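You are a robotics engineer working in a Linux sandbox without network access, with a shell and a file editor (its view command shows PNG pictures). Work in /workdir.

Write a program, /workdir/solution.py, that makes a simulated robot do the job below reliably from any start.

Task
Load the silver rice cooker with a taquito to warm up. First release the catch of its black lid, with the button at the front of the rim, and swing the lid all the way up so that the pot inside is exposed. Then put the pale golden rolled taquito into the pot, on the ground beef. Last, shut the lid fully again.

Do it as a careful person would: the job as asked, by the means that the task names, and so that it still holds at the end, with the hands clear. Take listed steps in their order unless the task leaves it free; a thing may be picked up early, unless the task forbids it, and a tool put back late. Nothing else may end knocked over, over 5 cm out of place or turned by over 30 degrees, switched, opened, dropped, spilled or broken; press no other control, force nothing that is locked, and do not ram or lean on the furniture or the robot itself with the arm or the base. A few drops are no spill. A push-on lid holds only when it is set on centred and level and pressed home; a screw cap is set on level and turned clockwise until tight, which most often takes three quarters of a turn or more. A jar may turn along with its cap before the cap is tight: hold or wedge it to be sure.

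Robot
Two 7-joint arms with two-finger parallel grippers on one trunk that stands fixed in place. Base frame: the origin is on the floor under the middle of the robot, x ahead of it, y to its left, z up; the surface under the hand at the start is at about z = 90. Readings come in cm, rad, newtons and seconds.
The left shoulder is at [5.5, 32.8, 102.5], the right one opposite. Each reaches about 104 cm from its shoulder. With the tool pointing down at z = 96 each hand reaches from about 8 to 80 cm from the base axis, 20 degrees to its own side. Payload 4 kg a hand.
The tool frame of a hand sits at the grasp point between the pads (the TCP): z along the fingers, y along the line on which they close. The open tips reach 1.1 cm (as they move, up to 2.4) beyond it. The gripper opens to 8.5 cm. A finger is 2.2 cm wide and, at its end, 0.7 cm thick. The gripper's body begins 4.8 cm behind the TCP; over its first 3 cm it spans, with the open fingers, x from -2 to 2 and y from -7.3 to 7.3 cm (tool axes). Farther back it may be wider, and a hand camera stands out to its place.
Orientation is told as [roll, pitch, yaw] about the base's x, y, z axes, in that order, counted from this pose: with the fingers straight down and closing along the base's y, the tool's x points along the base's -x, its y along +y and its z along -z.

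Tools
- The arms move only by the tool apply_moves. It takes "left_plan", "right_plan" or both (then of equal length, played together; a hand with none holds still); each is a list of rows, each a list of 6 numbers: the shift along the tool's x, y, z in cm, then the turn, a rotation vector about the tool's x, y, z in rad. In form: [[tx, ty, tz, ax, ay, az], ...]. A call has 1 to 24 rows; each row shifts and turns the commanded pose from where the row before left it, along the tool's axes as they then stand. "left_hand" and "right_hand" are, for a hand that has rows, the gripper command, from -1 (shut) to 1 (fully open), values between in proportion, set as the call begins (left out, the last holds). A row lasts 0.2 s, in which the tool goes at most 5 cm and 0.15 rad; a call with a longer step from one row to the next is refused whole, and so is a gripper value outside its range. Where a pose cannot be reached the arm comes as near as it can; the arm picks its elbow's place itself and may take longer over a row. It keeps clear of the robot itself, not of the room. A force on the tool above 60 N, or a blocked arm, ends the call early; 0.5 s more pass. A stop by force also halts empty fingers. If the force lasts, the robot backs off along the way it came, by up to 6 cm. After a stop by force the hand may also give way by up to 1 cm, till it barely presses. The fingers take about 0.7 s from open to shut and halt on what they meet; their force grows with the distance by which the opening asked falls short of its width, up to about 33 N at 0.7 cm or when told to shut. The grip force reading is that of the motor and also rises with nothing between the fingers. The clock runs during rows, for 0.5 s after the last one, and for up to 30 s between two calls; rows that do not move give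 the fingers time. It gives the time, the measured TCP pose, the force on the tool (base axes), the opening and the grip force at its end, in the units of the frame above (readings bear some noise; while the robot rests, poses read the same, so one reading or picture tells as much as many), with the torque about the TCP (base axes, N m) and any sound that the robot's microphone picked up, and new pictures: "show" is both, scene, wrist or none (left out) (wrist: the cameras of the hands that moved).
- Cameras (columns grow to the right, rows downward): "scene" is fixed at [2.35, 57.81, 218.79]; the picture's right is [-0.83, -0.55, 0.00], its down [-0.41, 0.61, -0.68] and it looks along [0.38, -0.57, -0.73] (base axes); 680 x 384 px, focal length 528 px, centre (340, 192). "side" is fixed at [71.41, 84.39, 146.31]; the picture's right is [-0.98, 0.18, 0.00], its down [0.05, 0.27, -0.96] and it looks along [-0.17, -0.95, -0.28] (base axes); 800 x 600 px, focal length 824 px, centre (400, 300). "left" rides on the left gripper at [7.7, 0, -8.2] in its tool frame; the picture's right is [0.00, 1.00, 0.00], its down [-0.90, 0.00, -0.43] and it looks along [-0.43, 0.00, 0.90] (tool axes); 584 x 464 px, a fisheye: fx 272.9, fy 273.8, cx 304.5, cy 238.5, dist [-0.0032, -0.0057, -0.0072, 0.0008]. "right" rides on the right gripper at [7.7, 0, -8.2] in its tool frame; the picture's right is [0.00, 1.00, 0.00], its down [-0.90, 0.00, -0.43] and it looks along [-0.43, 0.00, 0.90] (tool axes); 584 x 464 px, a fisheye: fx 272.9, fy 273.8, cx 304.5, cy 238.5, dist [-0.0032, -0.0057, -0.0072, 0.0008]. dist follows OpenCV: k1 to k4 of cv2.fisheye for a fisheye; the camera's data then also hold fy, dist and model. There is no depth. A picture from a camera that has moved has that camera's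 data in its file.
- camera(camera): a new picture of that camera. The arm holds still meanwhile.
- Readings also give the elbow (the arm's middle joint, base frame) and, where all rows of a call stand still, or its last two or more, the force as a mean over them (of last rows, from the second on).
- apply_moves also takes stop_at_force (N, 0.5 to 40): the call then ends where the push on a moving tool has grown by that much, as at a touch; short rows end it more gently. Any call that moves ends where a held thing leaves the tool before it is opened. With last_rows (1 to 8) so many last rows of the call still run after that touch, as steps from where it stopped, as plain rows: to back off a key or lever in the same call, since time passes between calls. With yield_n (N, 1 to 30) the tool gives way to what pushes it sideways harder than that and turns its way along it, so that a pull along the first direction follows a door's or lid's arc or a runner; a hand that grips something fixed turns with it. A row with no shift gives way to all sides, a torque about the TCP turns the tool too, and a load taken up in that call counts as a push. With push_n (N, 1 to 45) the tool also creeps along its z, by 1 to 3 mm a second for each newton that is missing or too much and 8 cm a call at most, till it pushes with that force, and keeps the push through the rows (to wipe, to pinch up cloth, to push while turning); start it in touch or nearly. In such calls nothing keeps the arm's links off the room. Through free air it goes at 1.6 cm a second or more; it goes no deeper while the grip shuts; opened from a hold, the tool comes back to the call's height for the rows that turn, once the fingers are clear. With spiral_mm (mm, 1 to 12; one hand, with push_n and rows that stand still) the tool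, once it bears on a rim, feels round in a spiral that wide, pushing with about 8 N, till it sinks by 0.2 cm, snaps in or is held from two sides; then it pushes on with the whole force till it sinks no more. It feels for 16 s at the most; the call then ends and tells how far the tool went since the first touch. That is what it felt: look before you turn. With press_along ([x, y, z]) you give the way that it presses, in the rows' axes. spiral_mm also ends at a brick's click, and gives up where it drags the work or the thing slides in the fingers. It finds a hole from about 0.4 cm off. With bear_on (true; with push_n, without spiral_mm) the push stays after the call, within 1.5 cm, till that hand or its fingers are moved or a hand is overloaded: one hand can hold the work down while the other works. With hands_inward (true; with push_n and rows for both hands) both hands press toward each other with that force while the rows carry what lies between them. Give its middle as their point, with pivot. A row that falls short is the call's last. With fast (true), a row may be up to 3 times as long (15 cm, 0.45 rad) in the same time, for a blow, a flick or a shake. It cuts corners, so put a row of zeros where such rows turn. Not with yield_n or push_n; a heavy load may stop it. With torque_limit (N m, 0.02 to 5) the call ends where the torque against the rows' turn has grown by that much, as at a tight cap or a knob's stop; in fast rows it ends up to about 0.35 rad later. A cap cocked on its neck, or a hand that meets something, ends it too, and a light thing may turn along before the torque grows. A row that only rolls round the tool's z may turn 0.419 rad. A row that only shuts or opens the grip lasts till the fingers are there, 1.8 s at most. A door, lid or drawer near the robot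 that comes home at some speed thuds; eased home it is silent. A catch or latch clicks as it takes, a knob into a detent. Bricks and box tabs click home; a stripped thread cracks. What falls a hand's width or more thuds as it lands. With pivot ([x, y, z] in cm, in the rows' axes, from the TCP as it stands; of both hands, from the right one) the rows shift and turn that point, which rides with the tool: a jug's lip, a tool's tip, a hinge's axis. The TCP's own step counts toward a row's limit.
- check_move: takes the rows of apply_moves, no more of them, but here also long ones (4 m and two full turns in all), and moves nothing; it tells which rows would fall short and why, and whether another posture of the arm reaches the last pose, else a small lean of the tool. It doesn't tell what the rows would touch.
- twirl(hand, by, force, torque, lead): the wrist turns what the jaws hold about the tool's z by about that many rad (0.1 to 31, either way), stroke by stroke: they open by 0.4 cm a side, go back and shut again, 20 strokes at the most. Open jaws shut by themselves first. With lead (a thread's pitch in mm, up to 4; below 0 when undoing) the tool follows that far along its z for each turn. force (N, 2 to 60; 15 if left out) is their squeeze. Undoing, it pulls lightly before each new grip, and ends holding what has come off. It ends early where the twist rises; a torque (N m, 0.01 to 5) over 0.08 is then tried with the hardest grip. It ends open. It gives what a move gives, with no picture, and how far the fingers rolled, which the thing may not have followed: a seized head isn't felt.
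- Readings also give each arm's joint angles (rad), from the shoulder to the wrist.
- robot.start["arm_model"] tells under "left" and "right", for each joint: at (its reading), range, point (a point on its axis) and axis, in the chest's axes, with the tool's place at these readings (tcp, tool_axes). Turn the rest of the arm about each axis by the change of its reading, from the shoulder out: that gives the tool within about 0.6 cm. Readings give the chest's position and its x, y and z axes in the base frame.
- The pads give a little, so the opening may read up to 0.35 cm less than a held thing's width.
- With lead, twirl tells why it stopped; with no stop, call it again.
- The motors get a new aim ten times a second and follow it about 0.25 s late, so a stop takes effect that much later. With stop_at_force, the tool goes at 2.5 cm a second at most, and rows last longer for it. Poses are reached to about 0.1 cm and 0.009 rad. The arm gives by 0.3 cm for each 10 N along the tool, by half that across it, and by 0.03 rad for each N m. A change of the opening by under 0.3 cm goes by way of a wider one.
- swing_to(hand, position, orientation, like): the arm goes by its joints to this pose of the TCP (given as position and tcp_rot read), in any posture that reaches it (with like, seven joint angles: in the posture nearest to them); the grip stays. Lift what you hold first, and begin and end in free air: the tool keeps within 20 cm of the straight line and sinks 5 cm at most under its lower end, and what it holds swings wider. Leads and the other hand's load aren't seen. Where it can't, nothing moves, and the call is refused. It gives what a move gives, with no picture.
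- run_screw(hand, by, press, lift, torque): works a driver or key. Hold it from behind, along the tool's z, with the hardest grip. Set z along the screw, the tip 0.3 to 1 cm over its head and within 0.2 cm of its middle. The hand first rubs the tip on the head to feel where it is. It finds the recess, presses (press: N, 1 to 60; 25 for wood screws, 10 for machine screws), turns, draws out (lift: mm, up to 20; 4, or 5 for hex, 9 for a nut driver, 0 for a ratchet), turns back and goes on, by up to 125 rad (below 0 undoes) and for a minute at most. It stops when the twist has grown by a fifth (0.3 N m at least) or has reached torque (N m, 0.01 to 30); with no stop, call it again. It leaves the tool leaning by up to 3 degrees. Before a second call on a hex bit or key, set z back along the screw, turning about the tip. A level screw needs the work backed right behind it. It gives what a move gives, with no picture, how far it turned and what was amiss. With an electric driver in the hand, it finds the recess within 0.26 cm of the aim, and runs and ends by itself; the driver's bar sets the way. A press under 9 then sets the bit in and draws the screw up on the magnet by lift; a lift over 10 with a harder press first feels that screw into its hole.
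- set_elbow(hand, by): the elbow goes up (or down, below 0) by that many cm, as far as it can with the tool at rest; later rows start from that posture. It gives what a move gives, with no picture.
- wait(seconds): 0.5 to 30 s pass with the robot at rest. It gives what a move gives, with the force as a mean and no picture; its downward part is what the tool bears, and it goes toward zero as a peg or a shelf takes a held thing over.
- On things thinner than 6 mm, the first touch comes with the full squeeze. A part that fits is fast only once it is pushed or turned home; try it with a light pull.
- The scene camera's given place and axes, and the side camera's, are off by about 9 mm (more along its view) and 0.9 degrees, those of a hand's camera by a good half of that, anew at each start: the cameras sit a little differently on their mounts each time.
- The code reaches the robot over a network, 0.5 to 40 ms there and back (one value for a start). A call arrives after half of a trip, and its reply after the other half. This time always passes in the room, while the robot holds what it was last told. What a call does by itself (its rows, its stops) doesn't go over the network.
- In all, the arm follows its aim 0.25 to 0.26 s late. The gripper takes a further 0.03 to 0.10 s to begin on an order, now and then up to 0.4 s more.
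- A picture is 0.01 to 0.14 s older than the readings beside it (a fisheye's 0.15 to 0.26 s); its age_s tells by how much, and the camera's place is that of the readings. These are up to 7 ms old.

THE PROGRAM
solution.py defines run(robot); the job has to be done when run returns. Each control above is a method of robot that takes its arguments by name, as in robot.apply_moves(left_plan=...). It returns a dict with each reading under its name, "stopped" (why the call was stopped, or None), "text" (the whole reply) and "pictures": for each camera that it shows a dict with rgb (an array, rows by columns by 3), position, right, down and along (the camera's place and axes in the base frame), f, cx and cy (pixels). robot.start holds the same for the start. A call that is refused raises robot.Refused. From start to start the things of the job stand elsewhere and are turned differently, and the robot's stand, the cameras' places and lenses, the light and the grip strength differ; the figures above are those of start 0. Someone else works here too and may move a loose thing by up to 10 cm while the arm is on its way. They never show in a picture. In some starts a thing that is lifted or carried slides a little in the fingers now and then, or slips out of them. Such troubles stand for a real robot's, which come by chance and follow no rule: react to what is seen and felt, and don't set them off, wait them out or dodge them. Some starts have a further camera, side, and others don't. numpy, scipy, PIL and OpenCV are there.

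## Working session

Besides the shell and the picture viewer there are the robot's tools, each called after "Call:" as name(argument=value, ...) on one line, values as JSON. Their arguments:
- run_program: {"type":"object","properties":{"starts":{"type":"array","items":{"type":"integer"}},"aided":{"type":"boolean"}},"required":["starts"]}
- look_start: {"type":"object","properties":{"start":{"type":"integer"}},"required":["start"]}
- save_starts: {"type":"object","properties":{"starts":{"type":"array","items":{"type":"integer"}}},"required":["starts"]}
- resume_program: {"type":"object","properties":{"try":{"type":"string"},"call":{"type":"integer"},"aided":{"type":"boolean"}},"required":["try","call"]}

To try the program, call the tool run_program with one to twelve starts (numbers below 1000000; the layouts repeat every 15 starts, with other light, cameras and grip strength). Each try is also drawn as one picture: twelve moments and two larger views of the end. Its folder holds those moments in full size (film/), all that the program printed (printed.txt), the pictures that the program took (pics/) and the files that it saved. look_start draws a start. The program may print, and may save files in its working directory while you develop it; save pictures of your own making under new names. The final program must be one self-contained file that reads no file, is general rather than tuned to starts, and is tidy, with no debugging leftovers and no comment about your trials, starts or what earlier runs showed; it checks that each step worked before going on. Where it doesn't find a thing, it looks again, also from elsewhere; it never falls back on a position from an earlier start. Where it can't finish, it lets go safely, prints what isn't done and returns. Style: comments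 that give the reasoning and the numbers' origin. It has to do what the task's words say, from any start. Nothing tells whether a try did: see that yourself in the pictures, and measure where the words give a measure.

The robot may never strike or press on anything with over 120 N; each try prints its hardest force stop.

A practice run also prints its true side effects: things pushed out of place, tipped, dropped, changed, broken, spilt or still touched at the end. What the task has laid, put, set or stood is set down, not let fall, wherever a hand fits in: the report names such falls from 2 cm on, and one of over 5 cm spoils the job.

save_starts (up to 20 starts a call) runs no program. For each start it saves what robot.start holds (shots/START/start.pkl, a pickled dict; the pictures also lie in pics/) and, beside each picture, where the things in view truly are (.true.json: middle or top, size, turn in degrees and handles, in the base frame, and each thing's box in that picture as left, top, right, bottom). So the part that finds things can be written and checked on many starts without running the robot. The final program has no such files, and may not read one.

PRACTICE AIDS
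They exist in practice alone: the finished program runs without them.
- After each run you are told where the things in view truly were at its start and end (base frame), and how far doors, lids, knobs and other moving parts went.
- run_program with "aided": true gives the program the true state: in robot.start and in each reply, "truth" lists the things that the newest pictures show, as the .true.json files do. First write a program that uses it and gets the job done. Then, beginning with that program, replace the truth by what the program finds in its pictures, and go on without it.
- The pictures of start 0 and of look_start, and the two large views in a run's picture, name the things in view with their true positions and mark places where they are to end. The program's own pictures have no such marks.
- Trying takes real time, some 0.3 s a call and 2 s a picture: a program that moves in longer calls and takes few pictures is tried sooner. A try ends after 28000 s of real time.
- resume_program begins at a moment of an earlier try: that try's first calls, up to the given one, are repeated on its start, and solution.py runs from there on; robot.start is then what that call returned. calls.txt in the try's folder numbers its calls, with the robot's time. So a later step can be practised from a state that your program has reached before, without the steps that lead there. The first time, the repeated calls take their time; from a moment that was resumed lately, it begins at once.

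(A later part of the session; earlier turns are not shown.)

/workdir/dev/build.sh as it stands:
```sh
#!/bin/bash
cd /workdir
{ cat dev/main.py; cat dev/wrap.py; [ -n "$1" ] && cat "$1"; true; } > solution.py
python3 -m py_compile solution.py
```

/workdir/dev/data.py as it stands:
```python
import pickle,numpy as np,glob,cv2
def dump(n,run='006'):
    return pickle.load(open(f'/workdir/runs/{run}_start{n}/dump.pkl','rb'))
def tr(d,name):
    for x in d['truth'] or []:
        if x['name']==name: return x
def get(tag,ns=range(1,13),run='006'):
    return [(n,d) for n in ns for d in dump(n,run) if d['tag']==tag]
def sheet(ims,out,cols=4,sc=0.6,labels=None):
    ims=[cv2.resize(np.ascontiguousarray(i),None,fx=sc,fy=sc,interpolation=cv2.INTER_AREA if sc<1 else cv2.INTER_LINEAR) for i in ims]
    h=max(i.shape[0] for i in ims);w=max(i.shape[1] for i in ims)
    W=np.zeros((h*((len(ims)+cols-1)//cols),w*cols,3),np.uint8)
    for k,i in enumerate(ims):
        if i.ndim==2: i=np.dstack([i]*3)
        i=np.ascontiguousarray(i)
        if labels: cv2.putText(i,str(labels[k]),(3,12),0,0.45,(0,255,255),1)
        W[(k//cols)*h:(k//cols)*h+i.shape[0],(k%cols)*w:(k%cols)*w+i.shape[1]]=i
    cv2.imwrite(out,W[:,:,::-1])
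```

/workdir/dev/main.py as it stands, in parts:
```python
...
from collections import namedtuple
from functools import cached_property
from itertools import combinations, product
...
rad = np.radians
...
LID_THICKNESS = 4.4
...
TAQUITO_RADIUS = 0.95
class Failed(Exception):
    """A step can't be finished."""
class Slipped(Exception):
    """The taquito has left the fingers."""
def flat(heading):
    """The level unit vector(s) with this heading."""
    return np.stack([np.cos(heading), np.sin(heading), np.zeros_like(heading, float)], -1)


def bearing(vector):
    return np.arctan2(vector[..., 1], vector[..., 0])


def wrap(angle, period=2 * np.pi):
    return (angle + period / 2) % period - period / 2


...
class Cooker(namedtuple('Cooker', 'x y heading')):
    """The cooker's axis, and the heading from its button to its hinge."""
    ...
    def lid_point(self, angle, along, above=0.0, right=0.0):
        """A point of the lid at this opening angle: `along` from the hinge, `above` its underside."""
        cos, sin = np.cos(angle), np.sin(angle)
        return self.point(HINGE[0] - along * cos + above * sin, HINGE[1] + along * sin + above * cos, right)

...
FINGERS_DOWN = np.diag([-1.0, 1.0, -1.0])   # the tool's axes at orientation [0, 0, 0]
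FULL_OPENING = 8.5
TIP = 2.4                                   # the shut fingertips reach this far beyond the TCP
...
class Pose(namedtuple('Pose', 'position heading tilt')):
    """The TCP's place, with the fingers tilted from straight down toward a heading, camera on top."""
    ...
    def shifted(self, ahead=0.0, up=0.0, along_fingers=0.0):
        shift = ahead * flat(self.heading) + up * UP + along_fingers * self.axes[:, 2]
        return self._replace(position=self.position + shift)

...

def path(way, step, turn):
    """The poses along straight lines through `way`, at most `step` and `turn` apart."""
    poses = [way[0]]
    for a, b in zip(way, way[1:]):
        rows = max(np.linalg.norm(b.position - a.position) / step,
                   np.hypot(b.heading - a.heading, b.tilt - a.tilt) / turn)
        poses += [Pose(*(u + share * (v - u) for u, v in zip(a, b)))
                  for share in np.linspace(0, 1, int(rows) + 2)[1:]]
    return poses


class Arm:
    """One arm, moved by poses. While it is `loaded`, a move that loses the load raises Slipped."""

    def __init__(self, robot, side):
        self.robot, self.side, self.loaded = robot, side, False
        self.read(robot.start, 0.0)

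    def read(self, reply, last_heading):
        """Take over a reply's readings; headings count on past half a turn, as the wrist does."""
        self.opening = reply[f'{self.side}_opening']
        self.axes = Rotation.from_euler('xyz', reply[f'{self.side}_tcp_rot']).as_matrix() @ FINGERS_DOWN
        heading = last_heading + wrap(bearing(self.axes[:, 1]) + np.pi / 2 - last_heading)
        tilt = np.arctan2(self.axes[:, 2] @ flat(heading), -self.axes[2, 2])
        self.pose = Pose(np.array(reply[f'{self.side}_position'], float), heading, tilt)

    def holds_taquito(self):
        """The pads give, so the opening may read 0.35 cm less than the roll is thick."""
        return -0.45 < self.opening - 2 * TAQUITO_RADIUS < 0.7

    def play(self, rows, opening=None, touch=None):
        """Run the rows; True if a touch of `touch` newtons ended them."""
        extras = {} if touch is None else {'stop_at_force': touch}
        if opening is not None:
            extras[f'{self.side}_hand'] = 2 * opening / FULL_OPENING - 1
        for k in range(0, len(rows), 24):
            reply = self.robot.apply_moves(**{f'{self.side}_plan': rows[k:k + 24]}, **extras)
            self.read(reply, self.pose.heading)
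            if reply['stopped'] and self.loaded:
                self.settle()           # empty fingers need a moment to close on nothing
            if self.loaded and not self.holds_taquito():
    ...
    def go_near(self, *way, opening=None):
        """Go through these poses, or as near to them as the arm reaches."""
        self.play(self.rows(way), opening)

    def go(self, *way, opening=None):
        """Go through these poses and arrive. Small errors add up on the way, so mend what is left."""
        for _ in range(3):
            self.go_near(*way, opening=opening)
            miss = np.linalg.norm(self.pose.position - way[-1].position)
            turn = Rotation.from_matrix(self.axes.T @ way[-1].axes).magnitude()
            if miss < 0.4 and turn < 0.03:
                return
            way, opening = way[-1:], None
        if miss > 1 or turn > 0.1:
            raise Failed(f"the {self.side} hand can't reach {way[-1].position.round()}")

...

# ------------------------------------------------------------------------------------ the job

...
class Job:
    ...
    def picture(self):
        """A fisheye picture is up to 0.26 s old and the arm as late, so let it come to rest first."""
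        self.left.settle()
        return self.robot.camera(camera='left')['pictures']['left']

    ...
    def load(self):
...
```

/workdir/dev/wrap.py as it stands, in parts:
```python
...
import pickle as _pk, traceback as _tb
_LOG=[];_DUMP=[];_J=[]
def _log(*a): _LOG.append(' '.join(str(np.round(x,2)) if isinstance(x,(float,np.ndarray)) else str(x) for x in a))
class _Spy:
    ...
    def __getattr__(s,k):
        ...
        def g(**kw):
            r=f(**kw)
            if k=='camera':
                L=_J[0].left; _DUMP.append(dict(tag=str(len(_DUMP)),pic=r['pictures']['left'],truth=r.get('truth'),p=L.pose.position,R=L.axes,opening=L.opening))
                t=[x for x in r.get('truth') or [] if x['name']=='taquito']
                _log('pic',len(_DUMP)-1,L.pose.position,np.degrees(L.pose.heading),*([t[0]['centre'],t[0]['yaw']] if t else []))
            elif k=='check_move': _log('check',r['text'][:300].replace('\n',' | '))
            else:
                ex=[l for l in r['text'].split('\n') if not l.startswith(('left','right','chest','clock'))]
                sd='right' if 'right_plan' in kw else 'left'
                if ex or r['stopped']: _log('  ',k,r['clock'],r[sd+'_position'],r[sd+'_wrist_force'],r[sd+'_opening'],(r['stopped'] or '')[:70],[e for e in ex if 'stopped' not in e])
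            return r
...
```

```bash
cd /workdir; cat > dev/ed2.py <<'E'
s=open('dev/main.py').read()
def rep(a,b):
    global s
    assert s.count(a)==1,(s.count(a),a)
    s=s.replace(a,b)
a=s.index('def path(way'); b=s.index('# ------------------------------------------------------------------------------------ the job')
s=s[:a]+'''def path(way, step, turn):
    """The poses after the first along straight lines through `way`, at most `step` and `turn` apart."""
    poses = []
    for a, b in zip(way, way[1:]):
        rows = max(np.linalg.norm(b.position - a.position) / step,
                   np.hypot(b.heading - a.heading, b.tilt - a.tilt) / turn)
        poses += [Pose(*(u + share * (v - u) for u, v in zip(a, b)))
                  for share in np.linspace(0, 1, int(rows) + 2)[1:]]
    return poses


def insist(robot, control, **arguments):
    """Make a call that may safely be repeated, again if the controller breaks it off."""
    for _ in range(2):
        with suppress(robot.Refused):
            return getattr(robot, control)(**arguments)
    return getattr(robot, control)(**arguments)


class Arm:
    """One arm, moved by poses. While it is `loaded`, a move that loses the load raises Slipped."""

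    def __init__(self, robot, side):
        self.robot, self.side, self.loaded = robot, side, False
        self.read(robot.start, 0.0)

    def read(self, reply, last_heading):
        """Take over a reply's readings; headings count on past half a turn, as the wrist does."""
        self.opening = reply[f'{self.side}_opening']
        self.axes = Rotation.from_euler('xyz', reply[f'{self.side}_tcp_rot']).as_matrix() @ FINGERS_DOWN
        heading = last_heading + wrap(bearing(self.axes[:, 1]) + np.pi / 2 - last_heading)
        tilt = np.arctan2(self.axes[:, 2] @ flat(heading), -self.axes[2, 2])
        self.pose = Pose(np.array(reply[f'{self.side}_position'], float), heading, tilt)

    def settle(self):
        self.read(insist(self.robot, 'wait', seconds=0.5), self.pose.heading)

    def holds_taquito(self):
        """The pads give, so the opening may read 0.35 cm less than the roll is thick."""
        return -0.45 < self.opening - 2 * TAQUITO_RADIUS < 0.7

    def gap(self, pose):
        """How far the hand is from this pose; a turn counts as it shows 10 cm from the TCP."""
        turn = Rotation.from_matrix(self.axes.T @ pose.axes).magnitude()
        return np.hypot(np.linalg.norm(self.pose.position - pose.position), 10 * turn)

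    def plan(self, poses):
        """The argument of apply_moves whose rows lead from here through these poses."""
        position, axes, rows = self.pose.position, self.axes, []
        for pose in poses:
            turn = Rotation.from_matrix(axes.T @ pose.axes).as_rotvec()
            rows.append(np.concatenate([axes.T @ (pose.position - position), turn]).tolist())
            position, axes = pose.position, pose.axes
        return {f'{self.side}_plan': rows}

    def can_follow(self, way):
        reply = insist(self.robot, 'check_move', **self.plan(path([self.pose, *way], 15, 0.6)))
        return 'every row is in reach' in reply['text']

    def follow(self, *way, step=4.0, opening=None, touch=None):
        """Go through these poses, as near as the arm reaches; True if a `touch` (N) ended it."""
        extras = {} if touch is None else {'stop_at_force': touch}
        if opening is not None:
            extras[f'{self.side}_hand'] = 2 * opening / FULL_OPENING - 1
        for _ in range(10):
            poses = path([self.pose, *way], step, 0.13)     # a row may go 5 cm and 0.15 rad
            try:
                reply = self.robot.apply_moves(**self.plan(poses[:24]), **extras)
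                self.read(reply, self.pose.heading)
                stopped, way = reply['stopped'], poses[24:]
            except self.robot.Refused:  # broken off midway: go on from where the hand has got to
                self.settle()
                stopped, way = None, poses[np.argmin([self.gap(pose) for pose in poses[:24]]):]
            if stopped and self.loaded:
                self.settle()           # empty fingers need a moment to close on nothing
            if self.loaded and not self.holds_taquito():
                self.loaded = False
                raise Slipped('the taquito slipped out of the fingers')
            if stopped and touch is None:
                raise Failed(f'the {self.side} arm was stopped: {stopped}')
            if stopped or not way:
                return bool(stopped)
        raise Failed(f"the {self.side} arm doesn't get on")

    def go(self, *way, opening=None):
        """Go through these poses and arrive. Small errors add up on the way, so mend what is left."""
        self.follow(*way, opening=opening)
        for _ in range(2):
            if self.gap(way[-1]) > 0.45:
                self.follow(way[-1])
        if self.gap(way[-1]) > 1.2:
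            raise Failed(f"the {self.side} hand can't reach {way[-1].position.round()}")

    def feel(self, *way, touch, step=0.25):
        """Go slowly through these poses till the push grows by `touch` newtons; True if it did."""
        return self.follow(*way, step=step, touch=touch)

    def grip(self, opening):
        """The fingers take 0.7 s and may begin 0.5 s late: five rows and the 0.5 s after them do."""
        self.follow(*[self.pose] * 5, opening=opening)

    def swing(self, pose, like):
        """Go by the joints, into the posture nearest to the joint angles `like`."""
        orientation = Rotation.from_matrix(pose.axes @ FINGERS_DOWN).as_euler('xyz').tolist()
        reply = insist(self.robot, 'swing_to', hand=self.side, position=pose.position.tolist(),
                       orientation=orientation, like=like)
        self.read(reply, pose.heading)
        if reply['stopped']:
            raise Failed(f"the {self.side} arm was stopped: {reply['stopped']}")


'''+s[b:]
s=s.replace('.go_near(','.follow(')
rep('from functools import','from contextlib import suppress\nfrom functools import')
rep("self.robot.camera(camera='left')","insist(self.robot, 'camera', camera='left')")
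open('dev/main.py','w').write(s)
w=open('dev/wrap.py').read()
w=w.replace("            r=f(**kw)\n","            if _PRE: _PRE[0](s._r,k,kw)\n            try: r=f(**kw)\n            except s.Refused as e: _log('REFUSED',k,e); raise\n")
w=w.replace("_LOG=[];","_PRE=[];_LOG=[];")
open('dev/wrap.py','w').write(w)
E
python3 dev/ed2.py; dev/build.sh; cat > dev/rep.sh <<'E'
#!/bin/bash
# rep.sh RUN : notable log lines
for d in /workdir/runs/$1_start*; do echo "== $(basename $d)"; grep -E "REFUSED|INJ|thud|check [^e]|find_taquito None|front_end|find_cooker None|fit_mount None" $d/log.txt | cut -c1-200; done
E
chmod +x dev/rep.sh
```

```text
(no output)
```

Call:
run_program(starts=[4,11,53,60], aided=true)

```text
start 4: the program ran to its end; ended at 110 s after 65 calls; force stops 0; side effects: none; picture: runs/014_start4/film.png
truly, at the start (base frame, cm): rice cooker lid middle [77.6, 1.7, 108.1], turned to 1.2 degrees (shut 0.0, open 91.0); taquito middle [35.5, 2.9, 90.9], turned 152.0 degrees; black air fryer plug middle [54.0, -58.8, 106.2], turned -180.0 degrees; small bowl middle [57.0, 49.5, 92.0], turned -90.0 degrees; cooking spoon middle [65.5, -31.5, 91.5], turned 68.0 degrees; potato wedge bag middle [70.8, 27.1, 92.0]; lid release button middle [68.5, 8.0, 102.8], slid to -0.0 (shut 0.0, open 0.4); taco shell middle [60.2, 62.3, 93.2], turned 4.0 degrees
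truly, at the end (base frame, cm): rice cooker lid middle [77.6, 1.7, 108.1], turned to 1.2 degrees (shut 0.0, open 91.0); taquito middle [77.2, 2.2, 103.3], turned 148.0 degrees; lid release button middle [68.5, 8.0, 102.8], slid to -0.0 (shut 0.0, open 0.4); potato wedge bag middle [70.8, 27.1, 92.0]; rice cooker middle [78.0, 1.4, 98.2], turned -124.0 degrees; orange air fryer heat dial middle [87.4, 25.8, 116.7], turned to 0.0 degrees (shut 0.0, open 240.0); orange air fryer timer dial middle [90.3, 13.4, 116.7], turned to 0.0 degrees (shut 0.0, open 240.0); cooking spoon middle [65.5, -31.5, 91.5], turned 68.0 degrees; orange air fryer basket middle [97.5, 21.6, 100.2], turned -77.0 degrees; small bowl middle [57.0, 49.5, 92.0], turned -90.0 degrees; black air fryer heat dial middle [91.1, -36.8, 114.9], turned to 0.0 degrees (shut 0.0, open 240.0)
truly, parts that move: rice cooker lid turns from 0 (shut) to 91 (open) degrees: 1.2 at the start, -0 to 91 on the way, 1.2 at the end; lid release button slides from 0 (shut) to 4 (open) mm: -0 at the start, -0 to 3.1 on the way, -0 at the end; cook button slides from 0 (shut) to 2 (open) mm: -0 at the start, -0 to -0 on the way, -0 at the end; orange air fryer heat dial turns from 0 (shut) to 240 (open) degrees: 0 at the start, 0 to 0 on the way, 0 at the end; orange air fryer timer dial turns from 0 (shut) to 240 (open) degrees: 0 at the start, 0 to 0 on the way, 0 at the end; warm button slides from 0 (shut) to 2 (open) mm: -0 at the start, -0 to -0 on the way, -0 at the end; black air fryer heat dial turns from 0 (shut) to 240 (open) degrees: 0 at the start, 0 to 0 on the way, 0 at the end; black air fryer timer dial turns from 0 (shut) to 240 (open) degrees: 0 at the start, 0 to 0 on the way, 0 at the end
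Done: the taquito lies on the beef and the lid is shut.

start 11: the program ran to its end; ended at 123 s after 76 calls; force stops 0; side effects: none; picture: runs/014_start11/film.png
truly, at the start (base frame, cm): rice cooker lid middle [82.6, 6.7, 108.1], turned to 1.2 degrees (shut 0.0, open 91.0); taquito middle [51.7, 3.3, 90.9], turned -10.0 degrees; black air fryer plug middle [59.0, -53.8, 106.2], turned -180.0 degrees; cooking spoon middle [70.5, -26.5, 91.5], turned 68.0 degrees; lid release button middle [73.5, 13.0, 102.8], slid to -0.0 (shut 0.0, open 0.4); potato wedge bag middle [75.8, 32.1, 92.0]
truly, at the end (base frame, cm): rice cooker lid middle [82.6, 6.7, 108.1], turned to 1.2 degrees (shut 0.0, open 91.0); taquito middle [83.6, 8.7, 94.9], turned -31.0 degrees; lid release button middle [73.5, 13.0, 102.8], slid to -0.0 (shut 0.0, open 0.4); potato wedge bag middle [75.8, 32.1, 92.0]; cook button middle [76.0, -2.1, 96.3], slid to -0.0 (shut 0.0, open 0.2); rice cooker middle [83.0, 6.4, 98.2], turned -125.0 degrees; orange air fryer heat dial middle [92.4, 30.8, 116.7], turned to 0.0 degrees (shut 0.0, open 240.0); orange air fryer timer dial middle [95.3, 18.4, 116.7], turned to 0.0 degrees (shut 0.0, open 240.0); cooking spoon middle [70.5, -26.5, 91.5], turned 68.0 degrees; small bowl middle [62.0, 54.5, 92.0], turned -90.0 degrees; orange air fryer basket middle [102.5, 26.6, 100.2], turned -77.0 degrees; black air fryer heat dial middle [96.1, -31.8, 114.9], turned to 0.0 degrees (shut 0.0, open 240.0)
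truly, parts that move: rice cooker lid turns from 0 (shut) to 91 (open) degrees: 1.2 at the start, -0 to 91 on the way, 1.2 at the end; lid release button slides from 0 (shut) to 4 (open) mm: -0 at the start, -0 to 3.1 on the way, -0 at the end; cook button slides from 0 (shut) to 2 (open) mm: -0 at the start, -0 to -0 on the way, -0 at the end; warm button slides from 0 (shut) to 2 (open) mm: -0 at the start, -0 to -0 on the way, -0 at the end; orange air fryer heat dial turns from 0 (shut) to 240 (open) degrees: 0 at the start, 0 to 0 on the way, 0 at the end; orange air fryer timer dial turns from 0 (shut) to 240 (open) degrees: 0 at the start, 0 to 0 on the way, 0 at the end; black air fryer heat dial turns from 0 (shut) to 240 (open) degrees: 0 at the start, 0 to 0 on the way, 0 at the end; black air fryer timer dial turns from 0 (shut) to 240 (open) degrees: 0 at the start, 0 to 0 on the way, 0 at the end
Done: the taquito lies on the beef and the lid is shut.

start 53: the program ran to its end; ended at 114 s after 65 calls; force stops 0; side effects: none; picture: runs/014_start53/film.png
truly, at the start (base frame, cm): rice cooker lid middle [82.6, 6.7, 108.1], turned to 1.2 degrees (shut 0.0, open 91.0); taquito middle [41.7, -8.8, 90.9], turned -6.0 degrees; black air fryer plug middle [59.0, -53.8, 106.2], turned -180.0 degrees; cooking spoon middle [70.5, -26.5, 91.5], turned 68.0 degrees; small bowl middle [62.0, 54.5, 92.0], turned -90.0 degrees; lid release button middle [73.5, 13.0, 102.8], slid to -0.0 (shut 0.0, open 0.4); potato wedge bag middle [75.8, 32.1, 92.0]
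truly, at the end (base frame, cm): rice cooker lid middle [82.6, 6.7, 108.1], turned to 1.2 degrees (shut 0.0, open 91.0); taquito middle [82.5, 6.8, 103.1], turned -34.0 degrees; lid release button middle [73.5, 13.0, 102.8], slid to -0.0 (shut 0.0, open 0.4); potato wedge bag middle [75.8, 32.1, 92.0]; cook button middle [76.0, -2.1, 96.3], slid to -0.0 (shut 0.0, open 0.2); rice cooker middle [83.0, 6.4, 98.2], turned -125.0 degrees; orange air fryer heat dial middle [92.4, 30.8, 116.7], turned to 0.0 degrees (shut 0.0, open 240.0); orange air fryer timer dial middle [95.3, 18.4, 116.7], turned to 0.0 degrees (shut 0.0, open 240.0); cooking spoon middle [70.5, -26.5, 91.5], turned 68.0 degrees; orange air fryer basket middle [102.5, 26.6, 100.2], turned -77.0 degrees; small bowl middle [62.0, 54.5, 92.0], turned -90.0 degrees; black air fryer heat dial middle [96.1, -31.8, 114.9], turned to 0.0 degrees (shut 0.0, open 240.0)
truly, parts that move: rice cooker lid turns from 0 (shut) to 91 (open) degrees: 1.2 at the start, -0 to 91 on the way, 1.2 at the end; lid release button slides from 0 (shut) to 4 (open) mm: -0 at the start, -0 to 2.9 on the way, -0 at the end; cook button slides from 0 (shut) to 2 (open) mm: -0 at the start, -0 to -0 on the way, -0 at the end; warm button slides from 0 (shut) to 2 (open) mm: -0 at the start, -0 to -0 on the way, -0 at the end; orange air fryer heat dial turns from 0 (shut) to 240 (open) degrees: 0 at the start, 0 to 0 on the way, 0 at the end; orange air fryer timer dial turns from 0 (shut) to 240 (open) degrees: 0 at the start, 0 to 0 on the way, 0 at the end; black air fryer heat dial turns from 0 (shut) to 240 (open) degrees: 0 at the start, 0 to 0 on the way, 0 at the end; black air fryer timer dial turns from 0 (shut) to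 240 (open) degrees: 0 at the start, 0 to 0 on the way, 0 at the end
Done: the taquito lies on the beef and the lid is shut.

start 60: the program ran to its end; ended at 123 s after 77 calls; force stops 0; side effects: none; picture: runs/014_start60/film.png
truly, at the start (base frame, cm): rice cooker lid middle [77.6, 1.7, 108.1], turned to 1.2 degrees (shut 0.0, open 91.0); taquito middle [37.0, -26.6, 90.9], turned -80.0 degrees; black air fryer plug middle [54.0, -58.8, 106.2], turned -180.0 degrees; small bowl middle [57.0, 49.5, 92.0], turned -90.0 degrees; cooking spoon middle [65.5, -31.5, 91.5], turned 68.0 degrees; potato wedge bag middle [70.8, 27.1, 92.0]; lid release button middle [68.5, 8.0, 102.8], slid to -0.0 (shut 0.0, open 0.4); taco shell middle [60.2, 62.3, 93.2], turned 4.0 degrees
truly, at the end (base frame, cm): rice cooker lid middle [77.6, 1.7, 108.1], turned to 1.2 degrees (shut 0.0, open 91.0); taquito middle [77.5, 2.1, 103.2], turned -31.0 degrees; lid release button middle [68.5, 8.0, 102.8], slid to -0.0 (shut 0.0, open 0.4); potato wedge bag middle [70.8, 27.1, 92.0]; cook button middle [71.0, -7.1, 96.3], slid to -0.0 (shut 0.0, open 0.2); warm button middle [74.3, -8.7, 96.3], slid to -0.0 (shut 0.0, open 0.2); rice cooker middle [78.0, 1.4, 98.2], turned -125.0 degrees; orange air fryer heat dial middle [87.4, 25.8, 116.7], turned to 0.0 degrees (shut 0.0, open 240.0); orange air fryer timer dial middle [90.3, 13.4, 116.7], turned to 0.0 degrees (shut 0.0, open 240.0); cooking spoon middle [65.5, -31.5, 91.5], turned 68.0 degrees; orange air fryer basket middle [97.5, 21.6, 100.2], turned -77.0 degrees; small bowl middle [57.0, 49.5, 92.0], turned -90.0 degrees; black air fryer heat dial middle [91.1, -36.8, 114.9], turned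 to 0.0 degrees (shut 0.0, open 240.0)
truly, parts that move: rice cooker lid turns from 0 (shut) to 91 (open) degrees: 1.2 at the start, -0 to 91 on the way, 1.2 at the end; lid release button slides from 0 (shut) to 4 (open) mm: -0 at the start, -0 to 3.2 on the way, -0 at the end; cook button slides from 0 (shut) to 2 (open) mm: -0 at the start, -0 to -0 on the way, -0 at the end; warm button slides from 0 (shut) to 2 (open) mm: -0 at the start, -0 to -0 on the way, -0 at the end; orange air fryer heat dial turns from 0 (shut) to 240 (open) degrees: 0 at the start, 0 to 0 on the way, 0 at the end; orange air fryer timer dial turns from 0 (shut) to 240 (open) degrees: 0 at the start, 0 to 0 on the way, 0 at the end; black air fryer heat dial turns from 0 (shut) to 240 (open) degrees: 0 at the start, 0 to 0 on the way, 0 at the end; black air fryer timer dial turns from 0 (shut) to 240 (open) degrees: 0 at the start, 0 to 0 on the way, 0 at the end
Done: the taquito lies on the beef and the lid is shut.
```

```bash
cd /workdir; dev/rep.sh 014
```

```text
== 014_start11
  find_taquito None
  front_end 6.8
   apply_moves 115.6 [74.09, 3.36, 113.95] [0.4, -0.9, 0.6] 0.04  ['heard: thud']
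== 014_start4
  front_end 6.9
== 014_start53
  front_end 6.8
== 014_start60
  find_taquito None
  front_end 6.9
```

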